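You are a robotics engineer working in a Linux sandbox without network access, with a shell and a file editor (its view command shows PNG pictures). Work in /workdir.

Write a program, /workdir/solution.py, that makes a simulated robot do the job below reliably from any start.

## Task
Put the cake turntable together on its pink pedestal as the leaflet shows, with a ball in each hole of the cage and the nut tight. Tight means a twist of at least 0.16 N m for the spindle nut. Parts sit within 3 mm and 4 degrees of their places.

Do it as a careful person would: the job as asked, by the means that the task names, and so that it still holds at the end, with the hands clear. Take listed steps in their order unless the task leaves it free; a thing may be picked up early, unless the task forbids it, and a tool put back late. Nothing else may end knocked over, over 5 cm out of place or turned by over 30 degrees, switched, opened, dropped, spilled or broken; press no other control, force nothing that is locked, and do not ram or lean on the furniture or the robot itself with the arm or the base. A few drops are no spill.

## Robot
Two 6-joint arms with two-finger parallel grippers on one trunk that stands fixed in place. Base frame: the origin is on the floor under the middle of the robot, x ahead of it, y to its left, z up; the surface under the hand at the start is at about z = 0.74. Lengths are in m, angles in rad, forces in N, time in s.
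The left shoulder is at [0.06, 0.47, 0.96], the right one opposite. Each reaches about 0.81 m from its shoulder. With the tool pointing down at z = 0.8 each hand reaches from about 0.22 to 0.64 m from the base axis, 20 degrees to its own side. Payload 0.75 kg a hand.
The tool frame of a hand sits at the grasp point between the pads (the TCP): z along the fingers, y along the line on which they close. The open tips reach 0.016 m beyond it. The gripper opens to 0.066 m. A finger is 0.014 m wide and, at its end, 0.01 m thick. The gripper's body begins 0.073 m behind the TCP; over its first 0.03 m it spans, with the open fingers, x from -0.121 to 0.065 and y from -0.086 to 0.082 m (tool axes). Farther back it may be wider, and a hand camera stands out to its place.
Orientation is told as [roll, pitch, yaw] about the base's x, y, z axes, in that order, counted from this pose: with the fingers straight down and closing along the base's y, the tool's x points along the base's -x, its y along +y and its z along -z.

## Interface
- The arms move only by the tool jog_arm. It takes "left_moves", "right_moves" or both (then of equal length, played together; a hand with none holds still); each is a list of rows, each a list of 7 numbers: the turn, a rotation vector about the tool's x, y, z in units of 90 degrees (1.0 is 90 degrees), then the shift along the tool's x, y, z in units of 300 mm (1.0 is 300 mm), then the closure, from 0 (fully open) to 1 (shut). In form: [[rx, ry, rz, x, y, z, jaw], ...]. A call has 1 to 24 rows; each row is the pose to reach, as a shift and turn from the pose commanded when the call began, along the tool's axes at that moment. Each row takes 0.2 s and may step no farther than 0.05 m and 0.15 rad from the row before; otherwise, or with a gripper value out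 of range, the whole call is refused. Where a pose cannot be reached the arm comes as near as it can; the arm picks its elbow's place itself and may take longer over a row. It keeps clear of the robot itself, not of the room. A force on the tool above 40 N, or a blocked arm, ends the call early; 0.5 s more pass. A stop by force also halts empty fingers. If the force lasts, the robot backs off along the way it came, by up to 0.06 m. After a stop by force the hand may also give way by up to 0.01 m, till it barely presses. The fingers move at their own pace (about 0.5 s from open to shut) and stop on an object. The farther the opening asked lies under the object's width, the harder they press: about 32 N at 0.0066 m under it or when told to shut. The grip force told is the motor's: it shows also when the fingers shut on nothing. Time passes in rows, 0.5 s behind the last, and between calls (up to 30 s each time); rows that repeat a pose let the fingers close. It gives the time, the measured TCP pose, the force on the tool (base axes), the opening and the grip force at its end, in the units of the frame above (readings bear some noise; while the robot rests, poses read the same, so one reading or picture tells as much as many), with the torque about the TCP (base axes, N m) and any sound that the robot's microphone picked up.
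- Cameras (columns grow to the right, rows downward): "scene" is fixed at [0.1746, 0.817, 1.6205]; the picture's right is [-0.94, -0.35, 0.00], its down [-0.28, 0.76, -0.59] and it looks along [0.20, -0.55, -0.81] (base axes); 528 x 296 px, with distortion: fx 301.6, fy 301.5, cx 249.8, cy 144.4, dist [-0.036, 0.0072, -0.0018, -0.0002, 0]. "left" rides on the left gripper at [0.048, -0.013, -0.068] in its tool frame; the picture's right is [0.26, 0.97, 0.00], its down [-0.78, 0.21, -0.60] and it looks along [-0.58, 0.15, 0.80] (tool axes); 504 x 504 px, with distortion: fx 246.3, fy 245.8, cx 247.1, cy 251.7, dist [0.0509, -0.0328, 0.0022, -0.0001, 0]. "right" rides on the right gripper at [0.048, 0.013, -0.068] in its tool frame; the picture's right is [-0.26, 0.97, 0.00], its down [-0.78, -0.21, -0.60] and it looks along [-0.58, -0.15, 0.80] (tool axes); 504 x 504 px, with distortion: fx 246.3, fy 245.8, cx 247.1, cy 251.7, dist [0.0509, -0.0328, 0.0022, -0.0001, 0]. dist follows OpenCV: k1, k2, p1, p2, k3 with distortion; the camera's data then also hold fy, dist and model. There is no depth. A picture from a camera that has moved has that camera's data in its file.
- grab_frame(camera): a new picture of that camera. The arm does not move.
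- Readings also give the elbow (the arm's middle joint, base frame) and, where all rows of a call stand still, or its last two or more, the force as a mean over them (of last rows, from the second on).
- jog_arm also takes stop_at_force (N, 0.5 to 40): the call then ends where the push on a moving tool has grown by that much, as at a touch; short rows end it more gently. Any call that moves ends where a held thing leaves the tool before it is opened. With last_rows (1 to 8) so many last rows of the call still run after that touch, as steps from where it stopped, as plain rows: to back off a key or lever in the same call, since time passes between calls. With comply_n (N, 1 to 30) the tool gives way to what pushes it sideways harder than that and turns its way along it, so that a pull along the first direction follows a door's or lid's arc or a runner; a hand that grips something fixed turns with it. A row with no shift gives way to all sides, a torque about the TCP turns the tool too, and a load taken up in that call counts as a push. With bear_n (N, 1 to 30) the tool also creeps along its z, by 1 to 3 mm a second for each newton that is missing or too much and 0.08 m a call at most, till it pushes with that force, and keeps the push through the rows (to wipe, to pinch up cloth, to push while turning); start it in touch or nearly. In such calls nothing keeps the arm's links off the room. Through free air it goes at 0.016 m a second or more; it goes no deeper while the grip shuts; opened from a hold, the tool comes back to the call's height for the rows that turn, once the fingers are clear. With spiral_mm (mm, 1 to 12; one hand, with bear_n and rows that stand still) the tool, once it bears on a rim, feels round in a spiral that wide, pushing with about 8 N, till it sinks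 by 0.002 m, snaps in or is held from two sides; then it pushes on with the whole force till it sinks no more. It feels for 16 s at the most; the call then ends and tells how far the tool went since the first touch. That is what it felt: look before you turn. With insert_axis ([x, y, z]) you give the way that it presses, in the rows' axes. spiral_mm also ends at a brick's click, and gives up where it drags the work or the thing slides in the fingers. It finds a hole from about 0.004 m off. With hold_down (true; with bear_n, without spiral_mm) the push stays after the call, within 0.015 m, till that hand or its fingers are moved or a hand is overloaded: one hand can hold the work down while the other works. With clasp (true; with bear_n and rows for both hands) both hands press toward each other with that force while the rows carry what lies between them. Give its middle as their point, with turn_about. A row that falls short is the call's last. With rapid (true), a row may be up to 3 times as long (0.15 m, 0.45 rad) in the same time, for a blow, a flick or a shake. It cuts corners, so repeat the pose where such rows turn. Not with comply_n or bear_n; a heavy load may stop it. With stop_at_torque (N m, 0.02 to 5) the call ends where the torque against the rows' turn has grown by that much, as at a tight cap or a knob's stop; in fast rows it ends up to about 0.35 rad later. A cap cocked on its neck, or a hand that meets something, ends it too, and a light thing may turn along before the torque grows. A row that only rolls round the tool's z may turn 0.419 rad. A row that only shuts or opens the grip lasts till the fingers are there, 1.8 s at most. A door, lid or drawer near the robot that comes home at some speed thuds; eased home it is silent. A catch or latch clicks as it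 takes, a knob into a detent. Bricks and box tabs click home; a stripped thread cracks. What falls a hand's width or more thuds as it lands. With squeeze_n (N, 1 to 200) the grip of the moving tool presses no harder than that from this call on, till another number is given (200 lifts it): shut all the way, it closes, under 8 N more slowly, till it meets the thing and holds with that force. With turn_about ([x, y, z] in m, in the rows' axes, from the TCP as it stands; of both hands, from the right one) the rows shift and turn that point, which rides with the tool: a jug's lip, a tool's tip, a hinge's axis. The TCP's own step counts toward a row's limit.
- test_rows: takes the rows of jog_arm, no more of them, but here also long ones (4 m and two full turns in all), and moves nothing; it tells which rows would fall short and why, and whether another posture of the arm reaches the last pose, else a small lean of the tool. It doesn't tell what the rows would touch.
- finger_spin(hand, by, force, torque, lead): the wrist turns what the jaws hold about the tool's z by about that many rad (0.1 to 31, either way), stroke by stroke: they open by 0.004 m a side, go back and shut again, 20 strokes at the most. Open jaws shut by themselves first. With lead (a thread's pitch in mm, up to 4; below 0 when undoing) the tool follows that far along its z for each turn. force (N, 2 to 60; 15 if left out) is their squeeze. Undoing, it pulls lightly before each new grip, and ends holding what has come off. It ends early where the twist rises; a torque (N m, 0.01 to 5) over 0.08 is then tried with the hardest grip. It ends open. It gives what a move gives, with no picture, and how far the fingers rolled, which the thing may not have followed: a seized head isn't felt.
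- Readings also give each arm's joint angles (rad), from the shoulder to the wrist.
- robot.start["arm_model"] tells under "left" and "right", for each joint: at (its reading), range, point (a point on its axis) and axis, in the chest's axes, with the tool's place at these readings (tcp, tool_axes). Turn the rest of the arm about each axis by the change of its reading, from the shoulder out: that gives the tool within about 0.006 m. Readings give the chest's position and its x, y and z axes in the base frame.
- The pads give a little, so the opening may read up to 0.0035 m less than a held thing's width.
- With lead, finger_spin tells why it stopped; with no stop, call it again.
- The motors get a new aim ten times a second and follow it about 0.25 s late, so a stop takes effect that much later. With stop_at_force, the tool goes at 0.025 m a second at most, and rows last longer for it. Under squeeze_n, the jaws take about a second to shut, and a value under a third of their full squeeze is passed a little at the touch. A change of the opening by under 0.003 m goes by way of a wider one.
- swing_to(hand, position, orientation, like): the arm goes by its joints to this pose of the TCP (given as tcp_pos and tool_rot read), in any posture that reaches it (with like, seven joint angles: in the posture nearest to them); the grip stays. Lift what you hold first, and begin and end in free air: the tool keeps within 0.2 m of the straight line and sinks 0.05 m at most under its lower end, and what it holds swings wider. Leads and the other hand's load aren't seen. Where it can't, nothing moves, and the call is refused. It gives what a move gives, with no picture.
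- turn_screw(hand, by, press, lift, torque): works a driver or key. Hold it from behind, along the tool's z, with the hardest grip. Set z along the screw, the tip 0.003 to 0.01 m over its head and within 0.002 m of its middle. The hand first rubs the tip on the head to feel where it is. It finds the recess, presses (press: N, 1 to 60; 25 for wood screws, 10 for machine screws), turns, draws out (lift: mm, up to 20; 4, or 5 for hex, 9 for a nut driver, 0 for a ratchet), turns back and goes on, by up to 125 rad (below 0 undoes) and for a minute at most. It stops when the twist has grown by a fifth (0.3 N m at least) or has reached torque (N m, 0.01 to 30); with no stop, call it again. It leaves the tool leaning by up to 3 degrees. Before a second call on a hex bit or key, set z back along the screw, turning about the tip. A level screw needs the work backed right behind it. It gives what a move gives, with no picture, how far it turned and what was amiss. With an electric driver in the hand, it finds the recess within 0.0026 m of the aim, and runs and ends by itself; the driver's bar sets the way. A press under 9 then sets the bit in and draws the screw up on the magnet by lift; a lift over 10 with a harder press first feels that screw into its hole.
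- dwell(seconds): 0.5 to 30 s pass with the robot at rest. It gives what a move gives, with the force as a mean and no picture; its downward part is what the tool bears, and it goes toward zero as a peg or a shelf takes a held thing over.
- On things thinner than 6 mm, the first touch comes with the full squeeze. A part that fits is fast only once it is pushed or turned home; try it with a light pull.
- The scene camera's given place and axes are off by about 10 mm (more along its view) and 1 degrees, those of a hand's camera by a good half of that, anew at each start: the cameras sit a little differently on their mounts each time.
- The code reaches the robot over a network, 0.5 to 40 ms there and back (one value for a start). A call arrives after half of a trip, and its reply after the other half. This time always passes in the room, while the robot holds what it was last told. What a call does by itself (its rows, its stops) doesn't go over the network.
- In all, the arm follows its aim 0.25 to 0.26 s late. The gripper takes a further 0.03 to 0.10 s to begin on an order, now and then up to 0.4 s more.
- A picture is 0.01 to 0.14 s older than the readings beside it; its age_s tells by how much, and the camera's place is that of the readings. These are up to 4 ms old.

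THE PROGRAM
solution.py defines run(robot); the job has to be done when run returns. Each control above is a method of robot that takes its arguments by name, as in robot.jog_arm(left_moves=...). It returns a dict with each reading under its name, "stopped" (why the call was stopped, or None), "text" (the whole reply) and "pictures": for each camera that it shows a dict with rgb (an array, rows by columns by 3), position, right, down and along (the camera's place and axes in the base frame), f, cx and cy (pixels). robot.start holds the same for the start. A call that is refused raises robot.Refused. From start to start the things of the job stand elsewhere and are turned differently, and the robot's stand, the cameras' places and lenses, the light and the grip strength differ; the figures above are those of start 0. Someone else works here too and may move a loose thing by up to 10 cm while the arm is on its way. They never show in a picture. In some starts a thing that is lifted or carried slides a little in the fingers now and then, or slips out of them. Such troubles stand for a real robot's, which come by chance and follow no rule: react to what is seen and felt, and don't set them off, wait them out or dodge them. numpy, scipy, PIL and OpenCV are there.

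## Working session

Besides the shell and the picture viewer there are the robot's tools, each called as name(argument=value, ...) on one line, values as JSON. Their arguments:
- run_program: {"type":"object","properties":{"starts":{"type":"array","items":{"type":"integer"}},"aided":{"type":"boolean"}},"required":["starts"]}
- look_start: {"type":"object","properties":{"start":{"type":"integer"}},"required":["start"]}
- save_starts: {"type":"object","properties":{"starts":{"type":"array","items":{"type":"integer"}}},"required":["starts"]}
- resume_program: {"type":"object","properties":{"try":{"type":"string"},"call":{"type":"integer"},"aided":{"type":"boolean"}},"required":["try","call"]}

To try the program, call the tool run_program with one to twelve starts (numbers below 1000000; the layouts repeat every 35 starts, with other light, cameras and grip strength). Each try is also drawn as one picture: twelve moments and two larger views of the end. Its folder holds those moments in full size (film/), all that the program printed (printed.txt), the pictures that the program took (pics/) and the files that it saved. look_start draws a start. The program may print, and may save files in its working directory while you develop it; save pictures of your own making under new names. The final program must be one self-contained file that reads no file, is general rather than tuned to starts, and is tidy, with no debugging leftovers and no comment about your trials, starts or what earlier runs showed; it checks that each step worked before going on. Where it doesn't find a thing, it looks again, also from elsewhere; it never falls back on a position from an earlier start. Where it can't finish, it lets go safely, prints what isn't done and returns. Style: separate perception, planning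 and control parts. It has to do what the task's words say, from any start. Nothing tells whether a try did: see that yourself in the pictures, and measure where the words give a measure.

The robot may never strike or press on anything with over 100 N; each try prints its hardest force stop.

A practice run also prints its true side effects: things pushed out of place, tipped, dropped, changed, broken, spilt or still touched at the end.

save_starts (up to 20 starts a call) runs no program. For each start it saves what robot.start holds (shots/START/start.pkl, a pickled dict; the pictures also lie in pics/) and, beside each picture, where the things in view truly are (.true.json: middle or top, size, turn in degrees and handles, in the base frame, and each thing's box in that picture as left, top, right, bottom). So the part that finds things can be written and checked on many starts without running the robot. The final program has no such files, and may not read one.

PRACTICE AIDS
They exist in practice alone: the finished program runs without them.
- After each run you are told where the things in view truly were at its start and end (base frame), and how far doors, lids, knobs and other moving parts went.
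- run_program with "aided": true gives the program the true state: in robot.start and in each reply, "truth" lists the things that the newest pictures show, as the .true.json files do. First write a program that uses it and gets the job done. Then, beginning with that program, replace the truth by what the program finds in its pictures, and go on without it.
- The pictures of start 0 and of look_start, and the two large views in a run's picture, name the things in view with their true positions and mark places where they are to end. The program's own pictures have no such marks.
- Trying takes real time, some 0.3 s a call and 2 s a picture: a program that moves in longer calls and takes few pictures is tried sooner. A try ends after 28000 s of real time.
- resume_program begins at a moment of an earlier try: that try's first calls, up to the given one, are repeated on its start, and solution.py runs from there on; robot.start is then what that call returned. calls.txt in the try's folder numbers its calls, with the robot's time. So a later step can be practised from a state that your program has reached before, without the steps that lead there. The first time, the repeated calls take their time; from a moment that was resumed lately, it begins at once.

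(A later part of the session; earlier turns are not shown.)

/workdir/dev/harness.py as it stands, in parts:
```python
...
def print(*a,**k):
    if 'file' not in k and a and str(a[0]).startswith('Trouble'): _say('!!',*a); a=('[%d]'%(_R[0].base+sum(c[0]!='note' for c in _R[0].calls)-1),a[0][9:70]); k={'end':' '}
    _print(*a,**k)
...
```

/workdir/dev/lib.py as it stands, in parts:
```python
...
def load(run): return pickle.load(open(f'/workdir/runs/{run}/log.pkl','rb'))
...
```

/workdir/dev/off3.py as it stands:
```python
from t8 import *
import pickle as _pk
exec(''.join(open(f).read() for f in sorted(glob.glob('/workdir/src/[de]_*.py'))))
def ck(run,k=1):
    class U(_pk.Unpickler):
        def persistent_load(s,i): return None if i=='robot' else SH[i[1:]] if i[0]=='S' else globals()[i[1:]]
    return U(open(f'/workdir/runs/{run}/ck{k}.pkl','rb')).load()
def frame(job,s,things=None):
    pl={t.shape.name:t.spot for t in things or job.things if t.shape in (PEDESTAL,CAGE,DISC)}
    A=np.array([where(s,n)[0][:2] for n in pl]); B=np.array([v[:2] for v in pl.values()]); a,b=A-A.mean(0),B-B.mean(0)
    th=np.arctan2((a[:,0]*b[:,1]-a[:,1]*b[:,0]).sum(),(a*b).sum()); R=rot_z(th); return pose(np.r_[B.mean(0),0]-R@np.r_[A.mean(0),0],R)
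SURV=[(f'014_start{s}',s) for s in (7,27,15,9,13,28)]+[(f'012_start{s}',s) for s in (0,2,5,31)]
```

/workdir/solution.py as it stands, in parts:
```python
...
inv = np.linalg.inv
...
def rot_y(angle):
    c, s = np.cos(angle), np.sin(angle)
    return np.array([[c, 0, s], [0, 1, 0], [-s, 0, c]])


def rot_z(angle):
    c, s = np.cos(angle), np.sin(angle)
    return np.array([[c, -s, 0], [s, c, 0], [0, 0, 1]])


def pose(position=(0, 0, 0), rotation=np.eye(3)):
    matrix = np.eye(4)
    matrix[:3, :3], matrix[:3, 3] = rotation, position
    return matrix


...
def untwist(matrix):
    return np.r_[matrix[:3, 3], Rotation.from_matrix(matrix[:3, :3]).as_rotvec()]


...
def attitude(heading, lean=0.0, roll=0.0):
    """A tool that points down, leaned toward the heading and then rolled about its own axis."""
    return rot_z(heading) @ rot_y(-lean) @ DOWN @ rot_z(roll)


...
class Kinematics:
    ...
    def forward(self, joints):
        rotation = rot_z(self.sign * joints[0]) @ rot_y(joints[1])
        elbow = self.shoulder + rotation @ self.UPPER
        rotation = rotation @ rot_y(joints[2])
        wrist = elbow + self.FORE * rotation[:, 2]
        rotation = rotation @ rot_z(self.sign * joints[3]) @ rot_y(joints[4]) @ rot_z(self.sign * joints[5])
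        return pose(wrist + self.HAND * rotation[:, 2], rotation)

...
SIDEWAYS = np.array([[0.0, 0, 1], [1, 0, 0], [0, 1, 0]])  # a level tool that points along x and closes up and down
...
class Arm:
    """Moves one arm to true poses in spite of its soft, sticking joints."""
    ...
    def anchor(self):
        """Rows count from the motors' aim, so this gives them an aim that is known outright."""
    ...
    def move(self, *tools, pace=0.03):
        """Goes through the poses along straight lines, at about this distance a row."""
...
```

```bash
cd /workdir; export OMP_NUM_THREADS=1 OPENBLAS_NUM_THREADS=1; python3 - <<'E'
import pickle,numpy as np
L=[c for c in pickle.load(open('runs/021_start27/log.pkl','rb')) if c[0]!='note']
for i in (385,386,388,389,390,430,431,432,433):
    n,kw,r=L[i]; print(i,n,len(kw.get('left_moves',[])),np.round(kw.get('left_moves',[[0]])[-1],3)); print(r['text'][:900] if i in(385,431) else (r['stopped'],r['left_tcp_pos'],r['left_wrist_force'],r['left_joint angles']))
E
sed -n '/STEP 13/,$p' runs/021_start0/dev.txt | cut -c1-200 | tail -12
```

```text
385 jog_arm 14 [0.    0.    3.438 0.    0.    0.    1.   ]
time: 777.7
left_tcp_pos: [0.4841, 0.3574, 0.8514]
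left_tool_rot: [-0.016, -0.029, 2.141]
left_wrist_force: [-5.3, 3.0, 0.0]
left_ft_torque: [-0.18, -0.2, -0.25]
left_width: 0.0266
left_grasp_force: 18.5
left_joint angles: [0.274, 0.447, 0.0, 1.663, -0.037, 1.042, 2.433]
left_elbow: [0.2346, 0.4195, 1.2053]
right_tcp_pos: [0.3222, -0.4995, 0.9715]
right_tool_rot: [-0.009, -0.012, 0.052]
right_wrist_force: [-0.4, -0.3, -0.5]
right_ft_torque: [0.03, 0.0, 0.03]
right_width: 0.0341
right_grasp_force: 0.0
right_joint angles: [-0.108, -0.274, 0.0, 2.162, -0.007, 1.241, -0.159]
right_elbow: [0.0369, -0.4682, 1.2637]
left joints allow a turn about the tool's z of: [5.411, -0.524]
chest position: [0.0002, 0.0001, 0.96]
chest axes: [[1.0, 0.0, 0.0], [0.0, 1.0, 0.0], [0.0, 0.0, 1.0]]
stopped in row 3 (left hand): the torque grew by the amount asked; the commanded pose is now the measured one
386 jog_arm 3 [ 0.015  0.024 -0.005  0.026 -0.016 -0.071  1.   ]
(None, [0.4824, 0.3571, 0.8518], [-4.7, 1.6, -17.6], [0.274, 0.447, 0.0, 1.662, -0.033, 1.052, 2.463])
388 jog_arm 1 [0.    0.    0.006 0.    0.    0.    1.   ]
(None, [0.4825, 0.357, 0.8523], [-1.3, -0.1, -19.0], [0.274, 0.447, 0.0, 1.66, -0.033, 1.054, 2.466])
389 jog_arm 1 [0.    0.    0.006 0.    0.    0.    1.   ]
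(None, [0.4826, 0.357, 0.8524], [0.5, 0.4, -19.9], [0.274, 0.445, 0.0, 1.66, -0.033, 1.054, 2.466])
390 jog_arm 1 [ 0.     0.    -0.034  0.     0.     0.     1.   ]
(None, [0.4825, 0.3561, 0.8526], [-6.5, 2.3, -19.8], [0.276, 0.445, 0.0, 1.66, -0.033, 1.054, 2.506])
430 jog_arm 4 [-0.    -0.    -0.    -0.     0.     0.     0.424]
(None, [0.398, 0.303, 0.8531], [-0.8, 0.7, 2.0], [1.004, 0.787, 0.0, 2.246, -1.759, 1.66, 1.463])
431 jog_arm 11 [-0.012  0.001 -0.005 -0.022  0.027 -0.207  0.424]
time: 849.0
left_tcp_pos: [0.3902, 0.2999, 0.8542]
left_tool_rot: [1.684, -0.002, -1.175]
left_wrist_force: [2.5, -3.0, -9.2]
left_ft_torque: [-0.09, 0.18, -0.11]
left_width: 0.0375
left_grasp_force: 0.0
left_joint angles: [1.033, 0.787, 0.0, 2.246, -1.723, 1.669, 1.463]
left_elbow: [0.1919, 0.2496, 1.1326]
left hand out of reach, approached as far as the arm can: row 3 (row 3: the arm would meet the robot's body; short by 0.007 m and 0.0 rad)
right_tcp_pos: [0.3222, -0.4995, 0.9715]
right_tool_rot: [-0.009, -0.012, 0.052]
right_wrist_force: [-0.8, 0.1, -0.1]
right_ft_torque: [0.01, -0.02, -0.01]
right_width: 0.0341
right_grasp_force: 0.1
right_joint angles: [-0.108, -0.274, 0.0, 2.162, -0.007, 1.241, -0.159]
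right_elbow: [0.0369, -0.4682, 1.2637]
left joints allow a turn about the tool's z of: [4.538, -1.571]
chest position: [0.0002, 0.0001, 0.96]
chest axes: [[1.0, 0.0, 0.0], [0.0, 1.0
432 jog_arm 8 [-0.002  0.018  0.001 -0.017  0.209  0.023  0.424]
(None, [0.3911, 0.2976, 0.9157], [5.7, -5.8, -11.5], [1.037, 0.569, 0.0, 2.286, -1.702, 1.655, 1.292])
433 jog_arm 24 [ 0.635  0.589 -0.16   0.042  0.335  0.473  0.424]
(None, [0.4993, 0.3646, 1.0349], [-13.2, 7.5, -4.4], [0.492, 0.457, 0.0, 1.154, -0.625, 1.785, 0.154])
545   l move [334.7, 351.1, 859.5] lean 1.73 miss [-0.3, -0.9, 0.2] w 13.8 
546   held platter [3.9, -51.5, 67.9] [7.4, 982.0, 188.7] at [352.4, 277.2, 819.2] [9.7, -26.2]
547   l move [334.9, 351.5, 854.1] lean 1.67 miss [0.0, -0.3, 2.5] w 13.8 
548   held platter [2.6, -44.8, 71.6] [10.0, 992.4, 122.9] at [351.9, 277.4, 818.9] [11.1, -13.1]
549   l jaw 0.038 w 37.7 0.0 
550   l move [322.6, 415.3, 854.1] lean 1.67 miss [0.7, 1.7, 2.5] w 37.7 
551   l move [322.6, 415.3, 914.1] lean 1.67 miss [1.5, -0.9, 4.6] w 37.7 
553   l move [353.4, 277.6, 1028.4] lean 0.00 miss [0.1, 0.6, 6.4] w 37.7 
554   fit platter [355.0, 277.2, 819.7] moved [1.6, -0.5, 0.4] tilt [-0.5, 9.7] 1.0 56
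554 cpu 10.856
554 STEP 14
555   l move [320.0, 500.0, 970.0] lean 0.00 miss [-0.9, 0.6, 2.0] w 37.7 
```

```bash
cd /workdir; export OMP_NUM_THREADS=1 OPENBLAS_NUM_THREADS=1; python3 - <<'E'
import pickle,numpy as np,glob,re,collections
L=[c for c in pickle.load(open('runs/021_start27/log.pkl','rb')) if c[0]!='note']
print(list(L[431][2].keys())); print(L[431][2]['text'][880:])
C=collections.Counter()
for f in glob.glob('runs/0*/log.pkl'):
    try: L=[c for c in pickle.load(open(f,'rb')) if c[0]!='note']
    except Exception as e: continue
    for i,c in enumerate(L):
        if not isinstance(c,tuple) or len(c)<3 or not isinstance(c[2],dict): continue
        for l in c[2].get('text','').split('\n'):
            if not re.match(r'(time|left_|right_|chest|left joints|right joints)',l):
                C[re.sub(r'[-\d.]+','#',l)[:170]]+=1
for k,v in C.most_common(30): print(v,k)
E
ls runs/021_start27 runs/021_start27/film
```

```text
['stopped', 'text', 'time', 'left_tcp_pos', 'left_tool_rot', 'left_wrist_force', 'left_ft_torque', 'left_width', 'left_grasp_force', 'left_joint angles', 'left_elbow', 'left hand out of reach, approached as far as the arm can', 'right_tcp_pos', 'right_tool_rot', 'right_wrist_force', 'right_ft_torque', 'right_width', 'right_grasp_force', 'right_joint angles', 'right_elbow', "left joints allow a turn about the tool's z of", 'chest position', 'chest axes', 'pictures']
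0.0, 0.0], [0.0, 1.0, 0.0], [0.0, 0.0, 1.0]]
881 taken
102 stops so far: #, the hardest at # N
8 fingers rolled: #
8 strokes: #
4 stopped: the jaws are shut, and hold nothing
4 stopped in row # (left hand): the torque grew by the amount asked; the commanded pose is now the measured one
3 stopped in row # (left hand): the held thing left the tool; the commanded pose is now the measured one
1 left hand out of reach, approached as far as the arm can: row # (row #: the arm would meet the robot's body; short by # m and # rad)
1 stopped: the arm has no room for the strokes
runs/021_start27:
calls.txt
ck0.pkl
ck1.pkl
ck10.pkl
ck11.pkl
ck12.pkl
ck13.pkl
ck14.pkl
ck2.pkl
ck3.pkl
ck4.pkl
ck5.pkl
ck6.pkl
ck7.pkl
ck8.pkl
ck9.pkl
dev.txt
film
film.png
log.pkl
pics
printed.txt
solution.py

runs/021_start27/film:
00_0s.png
01_39s.png
02_71s.png
03_139s.png
04_175s.png
05_218s.png
06_288s.png
07_366s.png
08_452s.png
09_570s.png
10_705s.png
11_863s.png
```

View /workdir/runs/021_start27/film.png

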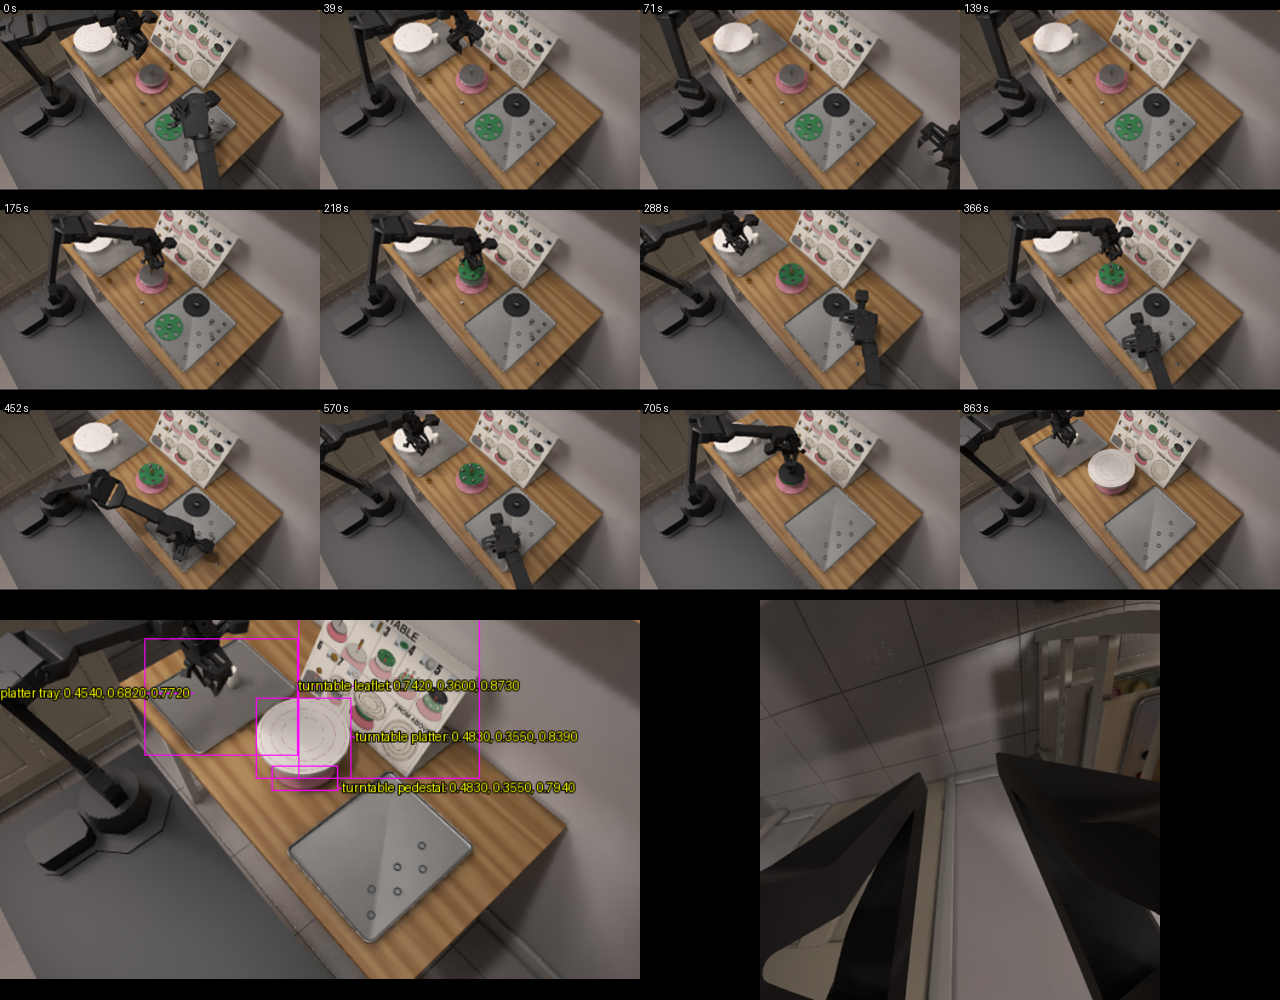

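```bash
cd /workdir; cat > dev/x7.py <<'E'

def run(robot):
    arm=Arm(robot,'left'); arm.anchor()
    arm.move(pose([.40,.35,1.0],attitude(0)))
    R=rot_z(0.4)@rot_y(-0.1)@SIDEWAYS
    arm.move(pose([.48,.35,.98],R))
    origin=inv(arm.chain.forward(arm.aim)); out=open('map.txt','w')
    def row(T):
        s=untwist(origin@T); return [*map(float,s[3:]/(np.pi/2)),*map(float,s[:3]/.3),0.]
    for z in (0.84,0.92):
      for bear in (0.4,1.2,-0.8,-1.6):
        for y in (0.05,0.1,0.15,0.2,0.25,0.3,0.35,0.45,0.55,0.65,0.75):
            if (bear>0)!=(y<.4): continue
            R=rot_z(bear)@rot_y(-0.1)@SIDEWAYS
            xs=np.arange(.32,.085,-.01)
            Ts=[pose(np.array([x,y,z])+0.1997*R[:,2],R) for x in xs]
            try:
                r=robot.test_rows(left_moves=[row(T) for T in Ts]); t=r['text']
            except Exception as e: t='EX '+str(e)
            print(z,bear,y,t[:330].replace('\n',' | '),file=out,flush=True)
E
cat src/*.py dev/x7.py > solution.py
```

```text
(no output)
```

run_program(starts=[27])

```text
start 27: the program ran to its end; ended at 11 s after 48 calls; force stops 0; side effects: none; picture: runs/022_start27/film.png
truly, at the start (base frame, m): turntable pedestal middle [0.486, 0.357, 0.794], turned -84.0 degrees; brass bush middle [0.607, 0.343, 0.761], turned -75.0 degrees; ball cage middle [0.38, 0.11, 0.753], turned -90.0 degrees; steel ball middle [0.535, -0.049, 0.753], turned -107.0 degrees; steel ball middle [0.488, -0.058, 0.753], turned 22.0 degrees; steel ball middle [0.421, -0.145, 0.749], turned 138.0 degrees; steel ball middle [0.364, 0.283, 0.749], turned 87.0 degrees; steel ball middle [0.546, 0.001, 0.756], turned 8.0 degrees; steel ball middle [0.58, -0.047, 0.753], turned -110.0 degrees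; bearing disc middle [0.556, 0.109, 0.754], turned 167.0 degrees; turntable platter middle [0.406, 0.772, 0.763], turned 170.0 degrees; spindle nut middle [0.314, 0.494, 0.746], turned -87.0 degrees; bearing tray middle [0.46, 0.055, 0.746], turned -90.0 degrees; turntable leaflet middle [0.742, 0.36, 0.873], turned -90.0 degrees
truly, at the end (base frame, m): turntable pedestal middle [0.486, 0.357, 0.794], turned -84.0 degrees; brass bush middle [0.607, 0.343, 0.761], turned -75.0 degrees; ball cage middle [0.38, 0.11, 0.753], turned -90.0 degrees; steel ball middle [0.535, -0.049, 0.753], turned -107.0 degrees; steel ball middle [0.488, -0.058, 0.753], turned 22.0 degrees; steel ball middle [0.421, -0.145, 0.749], turned 138.0 degrees; steel ball middle [0.364, 0.283, 0.749], turned 87.0 degrees; steel ball middle [0.546, 0.001, 0.756], turned 8.0 degrees; steel ball middle [0.58, -0.047, 0.753], turned -110.0 degrees; bearing disc middle [0.556, 0.109, 0.754], turned 167.0 degrees; turntable platter middle [0.406, 0.772, 0.763], turned 170.0 degrees; spindle nut middle [0.314, 0.494, 0.746], turned -87.0 degrees; bearing tray middle [0.46, 0.055, 0.746], turned -90.0 degrees; turntable leaflet middle [0.742, 0.36, 0.873], turned -90.0 degrees; platter tray middle [0.454, 0.682, 0.772], turned -89.0 degrees
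```

```bash
cd /workdir; cut -c1-260 runs/022_start27/map.txt
```

```text
0.84 0.4 0.05 left hand would fall short: row 13, 14, 15, 16, 17, 18, 19, 20, 21, 22, 23, 24 (row 13: the arm would meet the robot's body; short by 0.007 m and 0.0 rad; no clear posture reaches the last pose from here)
0.84 0.4 0.1 left hand would fall short: row 13, 14, 15, 16, 17, 18, 19, 20, 21, 22, 23, 24 (row 13: the arm would meet the robot's body; short by 0.007 m and 0.0 rad; no clear posture reaches the last pose from here)
0.84 0.4 0.15 left hand would fall short: row 13, 14, 15, 16, 17, 18, 19, 20, 21, 22, 23, 24 (row 13: the arm would meet the robot's body; short by 0.007 m and 0.0 rad; no clear posture reaches the last pose from here)
0.84 0.4 0.2 left hand would fall short: row 13, 14, 15, 16, 17, 18, 19, 20, 21, 22, 23, 24 (row 13: the arm would meet the robot's body; short by 0.005 m and 0.0 rad; no clear posture reaches the last pose from here)
0.84 0.4 0.25 left hand would fall short: row 13, 14, 15, 16, 17, 18, 19, 20, 21, 22, 23, 24 (row 13: the arm would meet the robot's body; short by 0.005 m and 0.0 rad; no clear posture reaches the last pose from here)
0.84 0.4 0.3 left hand would fall short: row 13, 14, 15, 16, 17, 18, 19, 20, 21, 22, 23, 24 (row 13: the arm would meet the robot's body; short by 0.005 m and 0.0 rad; no clear posture reaches the last pose from here)
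0.84 0.4 0.35 left hand would fall short: row 13, 14, 15, 16, 17, 18, 19, 20, 21, 22, 23, 24 (row 13: the arm would meet the robot's body; short by 0.007 m and 0.0 rad; no clear posture reaches the last pose from here)
0.84 1.2 0.05 left hand would fall short: row 13, 14, 15, 16, 17, 18, 19, 20, 21, 22, 23, 24 (row 13: the arm would meet the robot's body; short by 0.011 m and 0.0 rad; no clear posture reaches the last pose from here)
0.84 1.2 0.1 left hand would fall short: row 13, 14, 15, 16, 17, 18, 19, 20, 21, 22, 23, 24 (row 13: the arm would meet the robot's body; short by 0.012 m and 0.0 rad; no clear posture reaches the last pose from here)
0.84 1.2 0.15 left hand would fall short: row 13, 14, 15, 16, 17, 18, 19, 20, 21, 22, 23, 24 (row 13: the arm would meet the robot's body; short by 0.012 m and 0.0 rad; no clear posture reaches the last pose from here)
0.84 1.2 0.2 left hand would fall short: row 13, 14, 15, 16, 17, 18, 19, 20, 21, 22, 23, 24 (row 13: the arm would meet the robot's body; short by 0.012 m and 0.0 rad; no clear posture reaches the last pose from here)
0.84 1.2 0.25 left hand would fall short: row 13, 14, 15, 16, 17, 18, 19, 20, 21, 22, 23, 24 (row 13: the arm would meet the robot's body; short by 0.011 m and 0.0 rad; no clear posture reaches the last pose from here)
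0.84 1.2 0.3 left hand would fall short: row 13, 14, 15, 16, 17, 18, 19, 20, 21, 22, 23, 24 (row 13: the arm would meet the robot's body; short by 0.01 m and 0.0 rad; no clear posture reaches the last pose from here)
0.84 1.2 0.35 left hand would fall short: row 13, 14, 15, 16, 17, 18, 19, 20, 21, 22, 23, 24 (row 13: the arm would meet the robot's body; short by 0.009 m and 0.0 rad; no clear posture reaches the last pose from here)
0.84 -0.8 0.45 left hand would fall short: row 1, 2, 3, 4, 5, 6, 7, 8, 9, 10, 11, 12, 13, 14, 15, 16, 17, 18, 19, 20, 21, 22, 23, 24 (row 1: joint 4 at its end (1 is at the shoulder); short by 0.056 m and 0.506 rad; no clear posture reaches the last pose from 
0.84 -0.8 0.55 left hand would fall short: row 1, 2, 3, 4, 5, 6, 7, 8, 9, 10, 11, 12, 13, 14, 15, 16, 17, 18, 19, 20, 21, 22, 23, 24 (row 1: joint 4 at its end (1 is at the shoulder); short by 0.074 m and 0.628 rad; no clear posture reaches the last pose from 
0.84 -0.8 0.65 left hand would fall short: row 1, 2, 3, 4, 5, 6, 7, 8, 9, 10, 11, 12, 13, 14, 15, 16, 17, 18, 19, 20, 21, 22, 23, 24 (row 1: joint 4 at its end (1 is at the shoulder); short by 0.121 m and 0.698 rad; no clear posture reaches the last pose from 
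0.84 -0.8 0.75 left hand would fall short: row 1, 2, 3, 4, 5, 6, 7, 8, 9, 10, 11, 12, 13, 14, 15, 16, 17, 18, 19, 20, 21, 22, 23, 24 (row 1: joint 4 at its end (1 is at the shoulder); short by 0.188 m and 0.785 rad; no clear posture reaches the last pose from 
0.84 -1.6 0.45 left hand would fall short: row 1, 2, 3, 4, 5, 6, 7, 8, 9, 10, 11, 12, 13, 14, 15, 16, 17, 18, 19, 20, 21, 22, 23, 24 (row 1: joint 4 at its end (1 is at the shoulder); short by 0.14 m and 1.204 rad; no clear posture reaches the last pose from h
0.84 -1.6 0.55 left hand would fall short: row 1, 2, 3, 4, 5, 6, 7, 8, 9, 10, 11, 12, 13, 14, 15, 16, 17, 18, 19, 20, 21, 22, 23, 24 (row 1: joint 4 at its end (1 is at the shoulder); short by 0.138 m and 1.309 rad; no clear posture reaches the last pose from 
0.84 -1.6 0.65 left hand would fall short: row 1, 2, 3, 4, 5, 6, 7, 8, 9, 10, 11, 12, 13, 14, 15, 16, 17, 18, 19, 20, 21, 22, 23, 24 (row 1: joint 4 at its end (1 is at the shoulder); short by 0.163 m and 1.396 rad; no clear posture reaches the last pose from 
0.84 -1.6 0.75 left hand would fall short: row 1, 2, 3, 4, 5, 6, 7, 8, 9, 10, 11, 12, 13, 14, 15, 16, 17, 18, 19, 20, 21, 22, 23, 24 (row 1: joint 4 at its end (1 is at the shoulder); short by 0.214 m and 1.449 rad; no clear posture reaches the last pose from 
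0.92 0.4 0.05 every row is in reach
0.92 0.4 0.1 every row is in reach
0.92 0.4 0.15 every row is in reach
0.92 0.4 0.2 every row is in reach
0.92 0.4 0.25 every row is in reach
0.92 0.4 0.3 every row is in reach
0.92 0.4 0.35 left hand would fall short: row 24 (row 24: the arm would meet the robot's body; short by 0.012 m and 0.0 rad; no clear posture reaches the last pose from here; it does with the tool turned by [-0.087, 0.157, 0.192] rad about the base axes)
0.92 1.2 0.05 left hand would fall short: row 16, 17, 18, 19, 20, 21, 22, 23, 24 (row 16: joint 5 at its end (1 is at the shoulder); short by 0.01 m and 0.0 rad; no clear posture reaches the last pose from here; it does with the tool turned by [-0.244, 0.087, 
0.92 1.2 0.1 every row is in reach
0.92 1.2 0.15 every row is in reach
0.92 1.2 0.2 every row is in reach
0.92 1.2 0.25 left hand would fall short: row 22, 23, 24 (row 22: the arm would meet the robot's body; short by 0.014 m and 0.0 rad; no clear posture reaches the last pose from here)
0.92 1.2 0.3 left hand would fall short: row 18, 19, 20, 21, 22, 23, 24 (row 18: the arm would meet the robot's body; short by 0.008 m and 0.0 rad; no clear posture reaches the last pose from here)
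0.92 1.2 0.35 left hand would fall short: row 18, 19, 20, 21, 22, 23, 24 (row 18: the arm would meet the robot's body; short by 0.014 m and 0.0 rad; no clear posture reaches the last pose from here)
0.92 -0.8 0.45 left hand would fall short: row 1, 2, 3, 4, 5, 6, 7, 8, 9, 10, 11, 12, 13, 14, 15, 16, 17, 18, 19, 20, 21, 22, 23, 24 (row 1: joint 4 at its end (1 is at the shoulder); short by 0.026 m and 0.489 rad; no clear posture reaches the last pose from 
0.92 -0.8 0.55 left hand would fall short: row 1, 2, 3, 4, 5, 6, 7, 8, 9, 10, 11, 12, 13, 14, 15, 16, 17, 18, 19, 20, 21, 22, 23, 24 (row 1: joint 4 at its end (1 is at the shoulder); short by 0.041 m and 0.628 rad; no clear posture reaches the last pose from 
0.92 -0.8 0.65 left hand would fall short: row 1, 2, 3, 4, 5, 6, 7, 8, 9, 10, 11, 12, 13, 14, 15, 16, 17, 18, 19, 20, 21, 22, 23, 24 (row 1: joint 4 at its end (1 is at the shoulder); short by 0.098 m and 0.698 rad; no clear posture reaches the last pose from 
0.92 -0.8 0.75 left hand would fall short: row 1, 2, 3, 4, 5, 6, 7, 8, 9, 10, 11, 12, 13, 14, 15, 16, 17, 18, 19, 20, 21, 22, 23, 24 (row 1: joint 4 at its end (1 is at the shoulder); short by 0.171 m and 0.785 rad; another posture of the arm reaches the last 
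0.92 -1.6 0.45 left hand would fall short: row 1, 2, 3, 4, 5, 6, 7, 8, 9, 10, 11, 12, 13, 14, 15, 16, 17, 18, 19, 20, 21, 22, 23, 24 (row 1: joint 4 at its end (1 is at the shoulder); short by 0.12 m and 1.204 rad; no clear posture reaches the last pose from h
0.92 -1.6 0.55 left hand would fall short: row 1, 2, 3, 4, 5, 6, 7, 8, 9, 10, 11, 12, 13, 14, 15, 16, 17, 18, 19, 20, 21, 22, 23, 24 (row 1: joint 4 at its end (1 is at the shoulder); short by 0.112 m and 1.309 rad; no clear posture reaches the last pose from 
0.92 -1.6 0.65 left hand would fall short: row 1, 2, 3, 4, 5, 6, 7, 8, 9, 10, 11, 12, 13, 14, 15, 16, 17, 18, 19, 20, 21, 22, 23, 24 (row 1: joint 4 at its end (1 is at the shoulder); short by 0.14 m and 1.396 rad; no clear posture reaches the last pose from h
0.92 -1.6 0.75 left hand would fall short: row 1, 2, 3, 4, 5, 6, 7, 8, 9, 10, 11, 12, 13, 14, 15, 16, 17, 18, 19, 20, 21, 22, 23, 24 (row 1: joint 4 at its end (1 is at the shoulder); short by 0.195 m and 1.449 rad; no clear posture reaches the last pose from 
```

```bash
cd /workdir; cat dev/t22.py; cat dev/truth.py | head -30; sed -n '/STEP 10/,$p' runs/021_start20/dev.txt | cut -c1-170 | head -60; grep -n -B3 -A3 '!!' runs/021_start7/dev.txt | cut -c1-150 | head -30; head -22 runs/021_start7/dev.txt
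```

```text
from off3 import *
def world(s):
    T=[]; L=layout(s); g=lambda n:[t for t in L if t['name']==n]
    ped=np.r_[g('turntable pedestal')[0]['centre'][:2],TABLE]
    T+=[Thing(PEDESTAL,pose(ped),True),Thing(CAGE,pose(ped+RACE*UP),True),Thing(DISC,pose(ped+DISC_SEAT*UP),True),Thing(NUT,pose(ped+NUT_SEAT*UP),True)]
    if not g('turntable platter'): return None
    pl=np.array(g('turntable platter')[0]['centre'])-.0195*UP; P=Thing(PLATTER,pose(pl)); T.append(P)
    for t in g('bearing tray')+g('platter tray'): T.append(Thing(TRAY,pose(np.r_[t['centre'][:2],TABLE],rot_z(np.radians(t['yaw']+90)))))
    if g('platter tray'): T.append(Thing(POST,T[-1].place@pose(POST_SPOT)))
    elif pl[2]>.76: T.append(Thing(TRAY,pose(np.r_[pl[:2]-POST_SPOT[:2],TABLE]))); T.append(Thing(POST,T[-1].place@pose(POST_SPOT)))
    for t in g('turntable leaflet'): T.append(Thing(LEAFLET,pose(np.r_[t['centre'][:2],TABLE],rot_z(np.radians(t['yaw']+90)))@pose([-.0965,0,0])))
    return T,P,ped,bool(g('platter tray'))
ch=Kinematics([.06,.47,.96],-1)
if __name__=='__main__':
  for s in (2,7,15,16,18,21,22,23,24,26,27,32,34):
    w=world(s)
    if not w: print(s,'-'); continue
    T,P,ped,tr=w; t0=time.time()
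    try:
        side,b,dip,depth=best_rim_grasp(ch,P,ped+HUB_TOP*UP,T); O=[t for t in T if t is not P]
        c,b2=best_platter_placing(ch,hanging(depth),ped+HUB_TOP*UP,side,O); tl=lambda t:np.arccos(min(1,(t@hanging(depth))[2,2]))
        peg=.034*(P.spot[2]>.76)
        print(s,int(tr),P.spot.round(2),side,'turn %.1f dip %.2f depth %.0f'%(b-ch.heading_to(P.spot),dip,depth*1e3),ch.joints_for(rim_grasp(P.spot,b,dip,depth)).round(1),'tilt0 %.2f'%tl(platter_lift(hanging(depth),P.spot,b,O)[0]),'| %.1f turn %.1f'%(c,b2-ch.heading_to(ped)),ch.joints_for(h:=platter_hold(hanging(depth),ped+HUB_TOP*UP,.0157,b2,O)).round(1),'%.2f'%tl(h),'%.1fs'%(time.time()-t0))
    except Trouble as e: print(s,e)
import json,glob,numpy as np
def layout(s):
    seen={};out=[]
    for f in sorted(glob.glob(f'/workdir/shots/{s%35}/pics/*.true.json')):
        d=json.load(open(f)); d=d if isinstance(d,list) else d.get('things',d)
        for t in d:
            k=(t['name'],tuple(t['centre']))
            if k not in seen: seen[k]=1; out.append(t)
    return out
def where(s,n): return [np.array(t['centre']) for t in layout(s) if n in t['name']]
if __name__=='__main__':
    L=np.array([.06,.47]);R=np.array([.06,-.47])
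    for s in range(35):
        T=layout(s); g=lambda n:[t for t in T if n in t['name']]
        d=lambda t:'%2.0f/%2.0f'%(100*np.linalg.norm(t['centre'][:2]-L),100*np.linalg.norm(t['centre'][:2]-R))
        xy=lambda t:'%d,%d'%(round(t['centre'][0]*100),round(t['centre'][1]*100))
        print(s,'ped',*map(xy,g('pedestal')),*map(d,g('pedestal')),'cage',*map(xy,g('cage')),*map(d,g('cage')),'disc',*map(d,g('disc')),'tray',[(xy(t),int(t['yaw'])) for t in g('tray')],'pl',*map(xy,g('platter')[:1]),[t['centre'][2] for t in g('platter')[:1]],'lf',[(xy(t),int(t['yaw'])) for t in g('leaflet')],'b',*map(d,g('steel')))
362 STEP 10 the disc
363   l move [320.0, 500.0, 970.0] lean 0.00 miss [-1.3, -1.3, 2.0] w 34.3 
365   r move [593.4, -91.8, 825.8] lean 0.32 miss [0.8, 4.1, 5.0] w 58.1 
366   fit disc [592.7, -86.5, 744.0] moved [-2.3, 4.1, 0.0] tilt [-4.3, 5.9] 0.942 81
367   r move [591.2, -87.7, 795.8] lean 0.32 miss [-1.3, -1.0, -1.4] w 58.1 
368   fit disc [592.7, -86.8, 744.0] moved [-0.0, -0.3, -0.1] tilt [-5.3, 2.5] 0.886 70
369   r move [591.2, -87.9, 777.1] lean 0.32 miss [-0.7, 1.2, 1.0] w 58.1 
370   r move [591.2, -87.9, 767.7] lean 0.32 miss [0.5, -0.4, -1.2] w 58.1 
371   r jaw 0 w 38.9 32.4 
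372   r move [591.2, -87.9, 807.7] lean 0.32 miss [-1.3, -0.3, -4.7] w 38.9 
373   r move [429.3, -91.6, 801.6] lean 0.31 miss [-1.5, -1.7, -4.7] w 38.9 
374   fit disc [430.1, -92.1, 774.5] moved [0.1, 0.7, 0.1] tilt [6.3, -4.3] 0.853 58
374   held disc [4.6, 0.2, 22.0] [-304.2, 4.7, -952.6] at [430.1, -92.1, 774.5] [6.3, -4.3]
375   r move [429.3, -92.2, 778.4] lean 0.31 miss [-3.6, -2.3, -4.2] w 38.9 
376   r move [429.3, -92.2, 770.4] lean 0.31 miss [-2.1, -1.1, -1.5] w 38.9 
377   r move [429.3, -92.2, 765.4] lean 0.31 miss [0.1, 0.7, 1.5] w 38.9 
378   r jaw 0.058 w 57.7 0.1 
379   r move [429.3, -92.2, 810.4] lean 0.31 miss [-2.3, -0.6, -3.2] w 57.8 
381   r move [320.0, -500.0, 970.0] lean 0.00 miss [-2.0, 0.5, 1.3] w 57.8 
383   l move [427.6, -86.4, 826.0] lean 0.48 miss [-0.2, -0.6, -3.1] w 58.0 
384   fit disc [434.0, -89.7, 744.3] moved [4.0, 0.3, 0.3] tilt [0.9, 6.4] 0.885 77
385   l move [431.6, -86.1, 796.3] lean 0.48 miss [0.2, -3.0, 3.8] w 58.0 
386   fit disc [434.2, -89.9, 744.6] moved [0.2, -0.2, 0.3] tilt [0.8, 7.6] 0.867 72
387   l move [431.8, -86.3, 777.9] lean 0.48 miss [1.4, -0.0, 0.4] w 58.0 
388   l move [431.8, -86.3, 768.5] lean 0.48 miss [1.7, -0.3, 1.9] w 58.0 
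389   l move [431.8, -86.3, 784.5] lean 0.48 miss [-2.4, 3.6, -9.1] w 58.0 
390   l move [431.8, -86.3, 774.5] lean 0.48 miss [-2.0, 3.1, -5.2] w 58.0 
391   l move [431.8, -86.3, 768.5] lean 0.48 miss [1.2, -1.1, 1.5] w 58.0 
392   l jaw 0 w 39.3 31.9 
393   l move [431.8, -86.3, 808.5] lean 0.48 miss [-1.2, 2.3, -5.7] w 39.3 
394   l move [537.4, 129.5, 904.2] lean 0.48 miss [0.5, -1.3, -3.6] w 39.3 
395   fit disc [538.3, 127.1, 874.1] moved [-1.0, 0.4, -0.9] tilt [-3.1, 2.1] 0.892 58
395   held disc [10.7, -0.3, 24.2] [-452.8, 7.0, -891.6] at [538.3, 127.1, 874.1] [-3.1, 2.1]
395   fit turntable [539.5, 128.0, 739.8] moved [0.0, 0.0, 0.0] tilt [0.0, 0.0] 0.0 0
396   l move [538.5, 129.0, 887.1] lean 0.47 miss [-1.0, -0.5, -2.9] w 39.3 
397   fit disc [538.2, 128.3, 858.3] moved [-0.0, 0.0, -0.0] tilt [1.8, 1.0] 0.877 57
397   held disc [10.7, -0.3, 24.1] [-452.8, 6.8, -891.6] at [538.2, 128.3, 858.3] [1.8, 1.0]
397   fit turntable [539.5, 128.0, 739.8] moved [0.0, 0.0, 0.0] tilt [0.0, 0.0] 0.0 0
398   l move [538.5, 129.0, 880.1] lean 0.47 miss [-1.1, -0.4, 0.2] w 39.3 
399   l move [538.5, 129.0, 863.1] lean 0.47 miss [1.0, -0.3, 1.8] w 39.3 
400   l move [538.5, 129.0, 879.1] lean 0.47 miss [-1.7, 1.2, -6.9] w 39.3 
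401   l move [538.5, 129.0, 869.1] lean 0.47 miss [0.5, 0.0, 0.1] w 39.3 
402   l move [538.5, 129.0, 863.1] lean 0.47 miss [-0.1, 0.5, -1.7] w 39.3 
403   l move [538.5, 129.0, 856.1] lean 0.47 miss [0.4, 0.1, 3.2] w 39.3 
404   l move [538.5, 129.0, 850.1] lean 0.47 miss [-0.4, 0.7, 0.1] w 39.3 
405   l move [538.5, 129.0, 844.1] lean 0.47 miss [0.0, 0.4, 4.7] w 39.3 
406   l move [538.5, 129.0, 837.9] lean 0.47 miss [1.3, 1.0, 10.0] w 39.3 
407   l move [538.5, 129.0, 889.1] lean 0.47 miss [0.2, 1.2, -3.3] w 38.9 
408   fit disc [538.8, 131.0, 859.8] moved [-0.8, 0.8, 0.2] tilt [75.4, -60.3] 0.922 59
408   held disc [11.6, -0.1, 23.4] [-524.3, 0.8, -851.5] at [538.8, 131.0, 859.8] [75.4, -60.3]
408   fit turntable [539.5, 128.0, 739.8] moved [0.0, 0.0, 0.0] tilt [0.0, 0.0] 0.0 0
409   l move [537.7, 129.6, 879.8] lean 0.55 miss [0.2, 1.2, -2.2] w 38.9 
410   l move [537.7, 129.6, 862.8] lean 0.55 miss [1.2, 0.6, 2.9] w 38.9 
411   l move [537.7, 129.6, 878.8] lean 0.55 miss [-1.2, 2.6, -5.9] w 38.9 
412   l move [537.7, 129.6, 868.8] lean 0.55 miss [0.5, 1.3, 0.1] w 38.9 
413   l move [537.7, 129.6, 862.8] lean 0.55 miss [1.1, 0.9, -1.0] w 38.9 
414   l move [537.7, 129.6, 878.8] lean 0.55 miss [-2.9, 0.4, -7.4] w 38.9 
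415   l move [537.7, 129.6, 868.8] lean 0.55 miss [-1.3, -1.2, -2.7] w 38.9 
416   l move [537.7, 129.6, 862.8] lean 0.55 miss [-1.8, -1.0, 0.7] w 38.9 
417   l move [537.7, 129.6, 878.8] lean 0.55 miss [-0.7, 0.8, -1.8] w 38.9 
98-105   fit holes [445.3, 103.2, 793.7] moved [-0.4, 1.1, -0.7] tilt [2.0, 0.2] 0.472 102
99-105   fit holes [445.3, 103.2, 793.7] moved [-0.4, 1.1, -0.7] tilt [3.4, 0.3] 0.472 102
100-105   fit holes [445.3, 103.2, 793.8] moved [-0.4, 1.1, -0.6] tilt [5.2, 0.5] 0.894 193
101: r 0.08 r 0.02 r 0.0 r 0.01 r 0.03 r 0.09105 !! Trouble: no hand can bring the ball.
102-106   l move [445.3, 103.2, 943.8] lean 0.00 miss [-0.8, -1.1, -1.7] w 39.4 
103-107   fit holes [445.6, 103.3, 794.0] moved [0.3, 0.1, 0.1] tilt [-0.2, 1.3] 0.486 104
104-107   fit holes [445.6, 103.3, 794.0] moved [0.3, 0.1, 0.1] tilt [-1.1, 2.5] 0.444 95
--
107-107   fit holes [445.6, 103.3, 794.2] moved [0.3, 0.1, 0.3] tilt [2.7, 1.6] 0.892 190
108-107   fit holes [445.5, 103.3, 794.0] moved [0.2, 0.1, 0.1] tilt [-1.4, 1.9] 0.469 100
109-107   fit holes [445.6, 103.3, 794.0] moved [0.2, 0.1, 0.1] tilt [-1.3, 3.0] 0.465 99
110: r 0.08 r 0.02 r 0.0 r 0.01 r 0.04 r 0.09107 !! Trouble: no hand can bring the ball.
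111-108   l move [445.6, 103.3, 944.2] lean 0.00 miss [-0.9, -0.5, -1.0] w 39.4 
112-109   fit holes [445.5, 103.4, 794.0] moved [-0.2, 0.1, -0.2] tilt [0.5, 1.6] 0.472 101
113-109   fit holes [445.5, 103.4, 794.0] moved [-0.2, 0.1, -0.1] tilt [0.2, 0.8] 0.467 100
--
116-109   fit holes [445.5, 103.4, 794.2] moved [-0.2, 0.1, 0.1] tilt [4.3, 1.2] 0.907 194
117-109   fit holes [445.4, 103.4, 794.1] moved [-0.2, 0.1, -0.1] tilt [1.2, 0.8] 0.477 102
118-109   fit holes [445.4, 103.4, 794.0] moved [-0.2, 0.1, -0.1] tilt [0.2, 0.2] 0.481 103
119: r 0.07 r 0.02 r 0.0 r 0.01 r 0.04 r 0.11109 !! Trouble: no hand can bring the ball.
120-110   l move [445.5, 103.4, 944.2] lean 0.00 miss [-0.7, -0.6, -0.5] w 39.4 
121-111   fit holes [445.7, 103.2, 794.2] moved [0.2, -0.2, -0.0] tilt [-0.4, 1.1] 0.491 105
122-111   fit holes [445.7, 103.2, 794.2] moved [0.3, -0.2, -0.1] tilt [0.7, 1.1] 0.481 103
--
125-111   fit holes [445.7, 103.2, 794.4] moved [0.3, -0.2, 0.2] tilt [4.9, 0.6] 0.893 191
126-111   fit holes [445.6, 103.2, 794.2] moved [0.2, -0.2, -0.0] tilt [0.0, 1.2] 0.472 101
127-111   fit holes [445.6, 103.2, 794.1] moved [0.2, -0.2, -0.1] tilt [-0.5, 1.8] 0.467 100
128: r 0.07 r 0.02 r 0.0 r 0.01 r 0.04 r 0.09111 !! Trouble: no hand can bring the ball.
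129-112   l move [445.7, 103.2, 944.4] lean 0.00 miss [-1.3, -0.0, 3.6] w 39.4 
130-113   fit holes [445.8, 103.2, 794.1] moved [0.0, 0.1, -0.3] tilt [1.6, 1.0] 0.465 100
0 STEP 0 finding the parts
40 cpu 57.169
40 platter [406.6, 509.5, 743.3]
40 pedestal [445.0, 102.2, 740.0]
40 disc [591.1, -136.4, 743.4]
40 cage [430.6, -137.2, 743.6]
40 leaflet [699.7, 115.9, 740.1]
40 tray [511.4, -191.5, 739.8]
40 tray [500.7, 425.0, 739.9]
40 bush [592.2, 152.1, 740.0]
40 nut [311.5, 392.5, 740.0]
40 post [545.7, 423.7, 743.9]
40 ball [316.2, -70.1, 740.0]
40 ball [583.7, 4.5, 740.0]
40 ball [375.8, -376.8, 740.0]
40 ball [615.0, 89.3, 740.0]
40 ball [306.7, -169.6, 740.0]
40 ball [513.7, -281.4, 744.0]
40 STEP 1 the bush
42   r move [320.0, -500.0, 970.0] lean 0.00 miss [-2.4, 0.3, -0.5] w 65.8 
43   l move [591.6, 152.5, 841.5] lean 0.24 miss [-0.6, -0.7, 1.5] w 39.9 
44   fit bush [591.8, 152.4, 739.2] moved [0.0, -0.2, -0.8] tilt [-4.7, -0.7] 0.86 43
```

```bash
cd /workdir
sed -n '/STEP 10/,$p' runs/021_start20/dev.txt | cut -c1-170 | sed -n 61,120p; python3 - <<'E'
import pickle,numpy as np
L=[c for c in pickle.load(open('runs/021_start20/log.pkl','rb')) if c[0]!='note']
for i in range(398,408):
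    r=L[i][2]; print(i,r.get('left_wrist_force'),r.get('left_ft_torque'),r.get('left_joint angles'))
E
```

```text
418   l move [537.7, 129.6, 868.8] lean 0.55 miss [1.7, 1.0, 1.0] w 38.9 
419   l move [537.7, 129.6, 862.8] lean 0.55 miss [0.6, 0.9, 1.4] w 38.9 
420   l move [537.7, 129.6, 855.8] lean 0.55 miss [0.9, 0.8, 3.1] w 38.9 
421   l move [537.7, 129.6, 849.8] lean 0.55 miss [2.9, -0.5, 8.5] w 38.9 
422   l move [537.7, 129.6, 888.8] lean 0.55 miss [-1.7, 1.4, -5.8] w 38.9 
423   fit disc [535.6, 131.7, 857.9] moved [-2.1, 1.7, 0.6] tilt [137.2, -117.9] 0.918 45
423   held disc [13.6, 0.1, 21.6] [-660.4, -15.1, -750.8] at [535.6, 131.7, 857.9] [137.2, -117.9]
423   fit turntable [539.5, 128.0, 739.8] moved [0.0, 0.0, 0.0] tilt [0.0, 0.0] 0.0 0
425   l move [537.5, 130.7, 878.9] lean 0.72 miss [-0.6, -2.5, -2.5] w 38.9 
426   l move [537.5, 130.7, 861.9] lean 0.72 miss [-1.8, -0.7, 1.1] w 38.9 
427   l move [537.5, 130.7, 877.9] lean 0.72 miss [-3.4, 0.1, -5.4] w 38.9 
428   l move [537.5, 130.7, 867.9] lean 0.72 miss [-0.2, -0.2, 0.5] w 38.9 
429   l move [537.5, 130.7, 861.9] lean 0.72 miss [-0.4, 1.0, -1.4] w 38.9 
430   l move [537.5, 130.7, 854.9] lean 0.72 miss [1.8, 0.3, 4.8] w 38.9 
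431   l move [537.5, 130.7, 848.9] lean 0.72 miss [2.3, -1.3, 7.5] w 38.9 
432   l move [537.5, 130.7, 887.9] lean 0.72 miss [-0.2, 1.6, -4.1] w 38.9 
433   fit disc [538.0, 130.5, 858.6] moved [-1.8, 0.3, -0.8] tilt [54.4, -58.1] 0.229 11
433   held disc NONE
433   fit turntable [539.5, 128.0, 739.8] moved [0.0, 0.0, 0.0] tilt [0.0, 0.0] 0.0 0
434   l move [536.5, 131.7, 878.9] lean 0.72 miss [1.1, 0.3, 0.1] w 38.9 
435   l move [536.5, 131.7, 861.9] lean 0.72 miss [1.0, 1.1, 1.9] w 38.9 
436   l move [536.5, 131.7, 877.9] lean 0.72 miss [-1.4, 1.8, -5.5] w 38.9 
437   l move [536.5, 131.7, 867.9] lean 0.72 miss [0.4, 0.7, -0.7] w 38.9 
438   l move [536.5, 131.7, 861.9] lean 0.72 miss [-0.5, 0.4, 1.2] w 38.9 
439   l move [536.5, 131.7, 854.9] lean 0.72 miss [0.7, -0.1, -0.9] w 38.9 
440   l move [536.5, 131.7, 848.9] lean 0.72 miss [2.0, -0.2, 3.4] w 38.9 
441   l move [536.5, 131.7, 842.9] lean 0.72 miss [2.2, -1.5, 9.0] w 38.9 
442   l move [536.5, 131.7, 887.9] lean 0.72 miss [-1.9, -0.2, -5.1] w 38.9 
443   fit disc [537.5, 130.1, 858.2] moved [-0.0, 0.4, 0.0] tilt [151.9, -103.4] 0.627 32
443   held disc [13.8, 0.4, 21.4] [-778.4, -10.9, -627.7] at [537.5, 130.1, 858.2] [151.9, -103.4]
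443   fit turntable [539.5, 128.0, 739.8] moved [0.0, 0.0, 0.0] tilt [0.0, 0.0] 0.0 0
455   l move [532.0, 132.6, 877.9] lean 0.89 miss [1.0, -0.5, 4.3] w 38.9 
457   l move [532.0, 132.6, 860.9] lean 0.89 miss [-0.4, 0.4, -3.8] w 38.9 
458   l move [532.0, 132.6, 876.9] lean 0.89 miss [-2.5, 0.6, -5.7] w 38.9 
461   l move [532.0, 132.6, 866.9] lean 0.89 miss [-1.6, -0.2, -2.7] w 38.9 
462   l move [532.0, 132.6, 860.9] lean 0.89 miss [-0.7, 0.1, -0.2] w 38.9 
463   l move [532.0, 132.6, 853.9] lean 0.89 miss [0.7, 1.3, -0.3] w 38.9 
464   l move [532.0, 132.6, 847.9] lean 0.89 miss [0.4, 1.3, -0.9] w 38.9 
465   l move [532.0, 132.6, 841.9] lean 0.89 miss [1.1, 0.4, 1.1] w 38.9 
466   l move [532.0, 132.6, 835.7] lean 0.89 miss [1.9, 0.8, 1.7] w 38.9 
467   l jaw 0.058 w 58.0 0.0 
398 [-1.6, 2.1, 2.5] [0.15, 0.28, -0.01] [0.606, 0.618, 0.0, 1.326, 0.028, 0.784, -0.086]
399 [1.4, -1.1, 2.4] [0.16, 0.24, 0.0] [0.604, 0.642, 0.0, 1.34, 0.028, 0.74, -0.086]
400 [3.9, -2.4, -8.9] [-0.27, -0.19, 0.04] [0.604, 0.627, 0.0, 1.337, 0.03, 0.77, -0.087]
401 [3.6, -1.0, 4.6] [0.11, 0.33, 0.01] [0.604, 0.632, 0.0, 1.344, 0.028, 0.742, -0.091]
402 [2.5, -2.2, 4.3] [0.23, 0.21, -0.07] [0.604, 0.641, 0.0, 1.356, 0.028, 0.721, -0.087]
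403 [4.0, -2.2, 8.0] [0.29, 0.3, -0.07] [0.604, 0.644, 0.0, 1.36, 0.028, 0.709, -0.087]
404 [-9.5, 6.8, 2.1] [-0.11, -0.16, -0.01] [0.604, 0.66, 0.0, 1.36, 0.028, 0.705, -0.087]
405 [-3.4, 2.3, 8.9] [0.18, 0.26, -0.01] [0.604, 0.663, 0.0, 1.36, 0.028, 0.7, -0.087]
406 [-6.7, 4.4, 16.4] [0.22, 0.28, 0.0] [0.602, 0.665, 0.0, 1.361, 0.028, 0.693, -0.087]
407 [0.0, 0.6, -9.9] [-0.19, -0.18, 0.04] [0.602, 0.616, 0.0, 1.307, 0.03, 0.815, -0.087]
```

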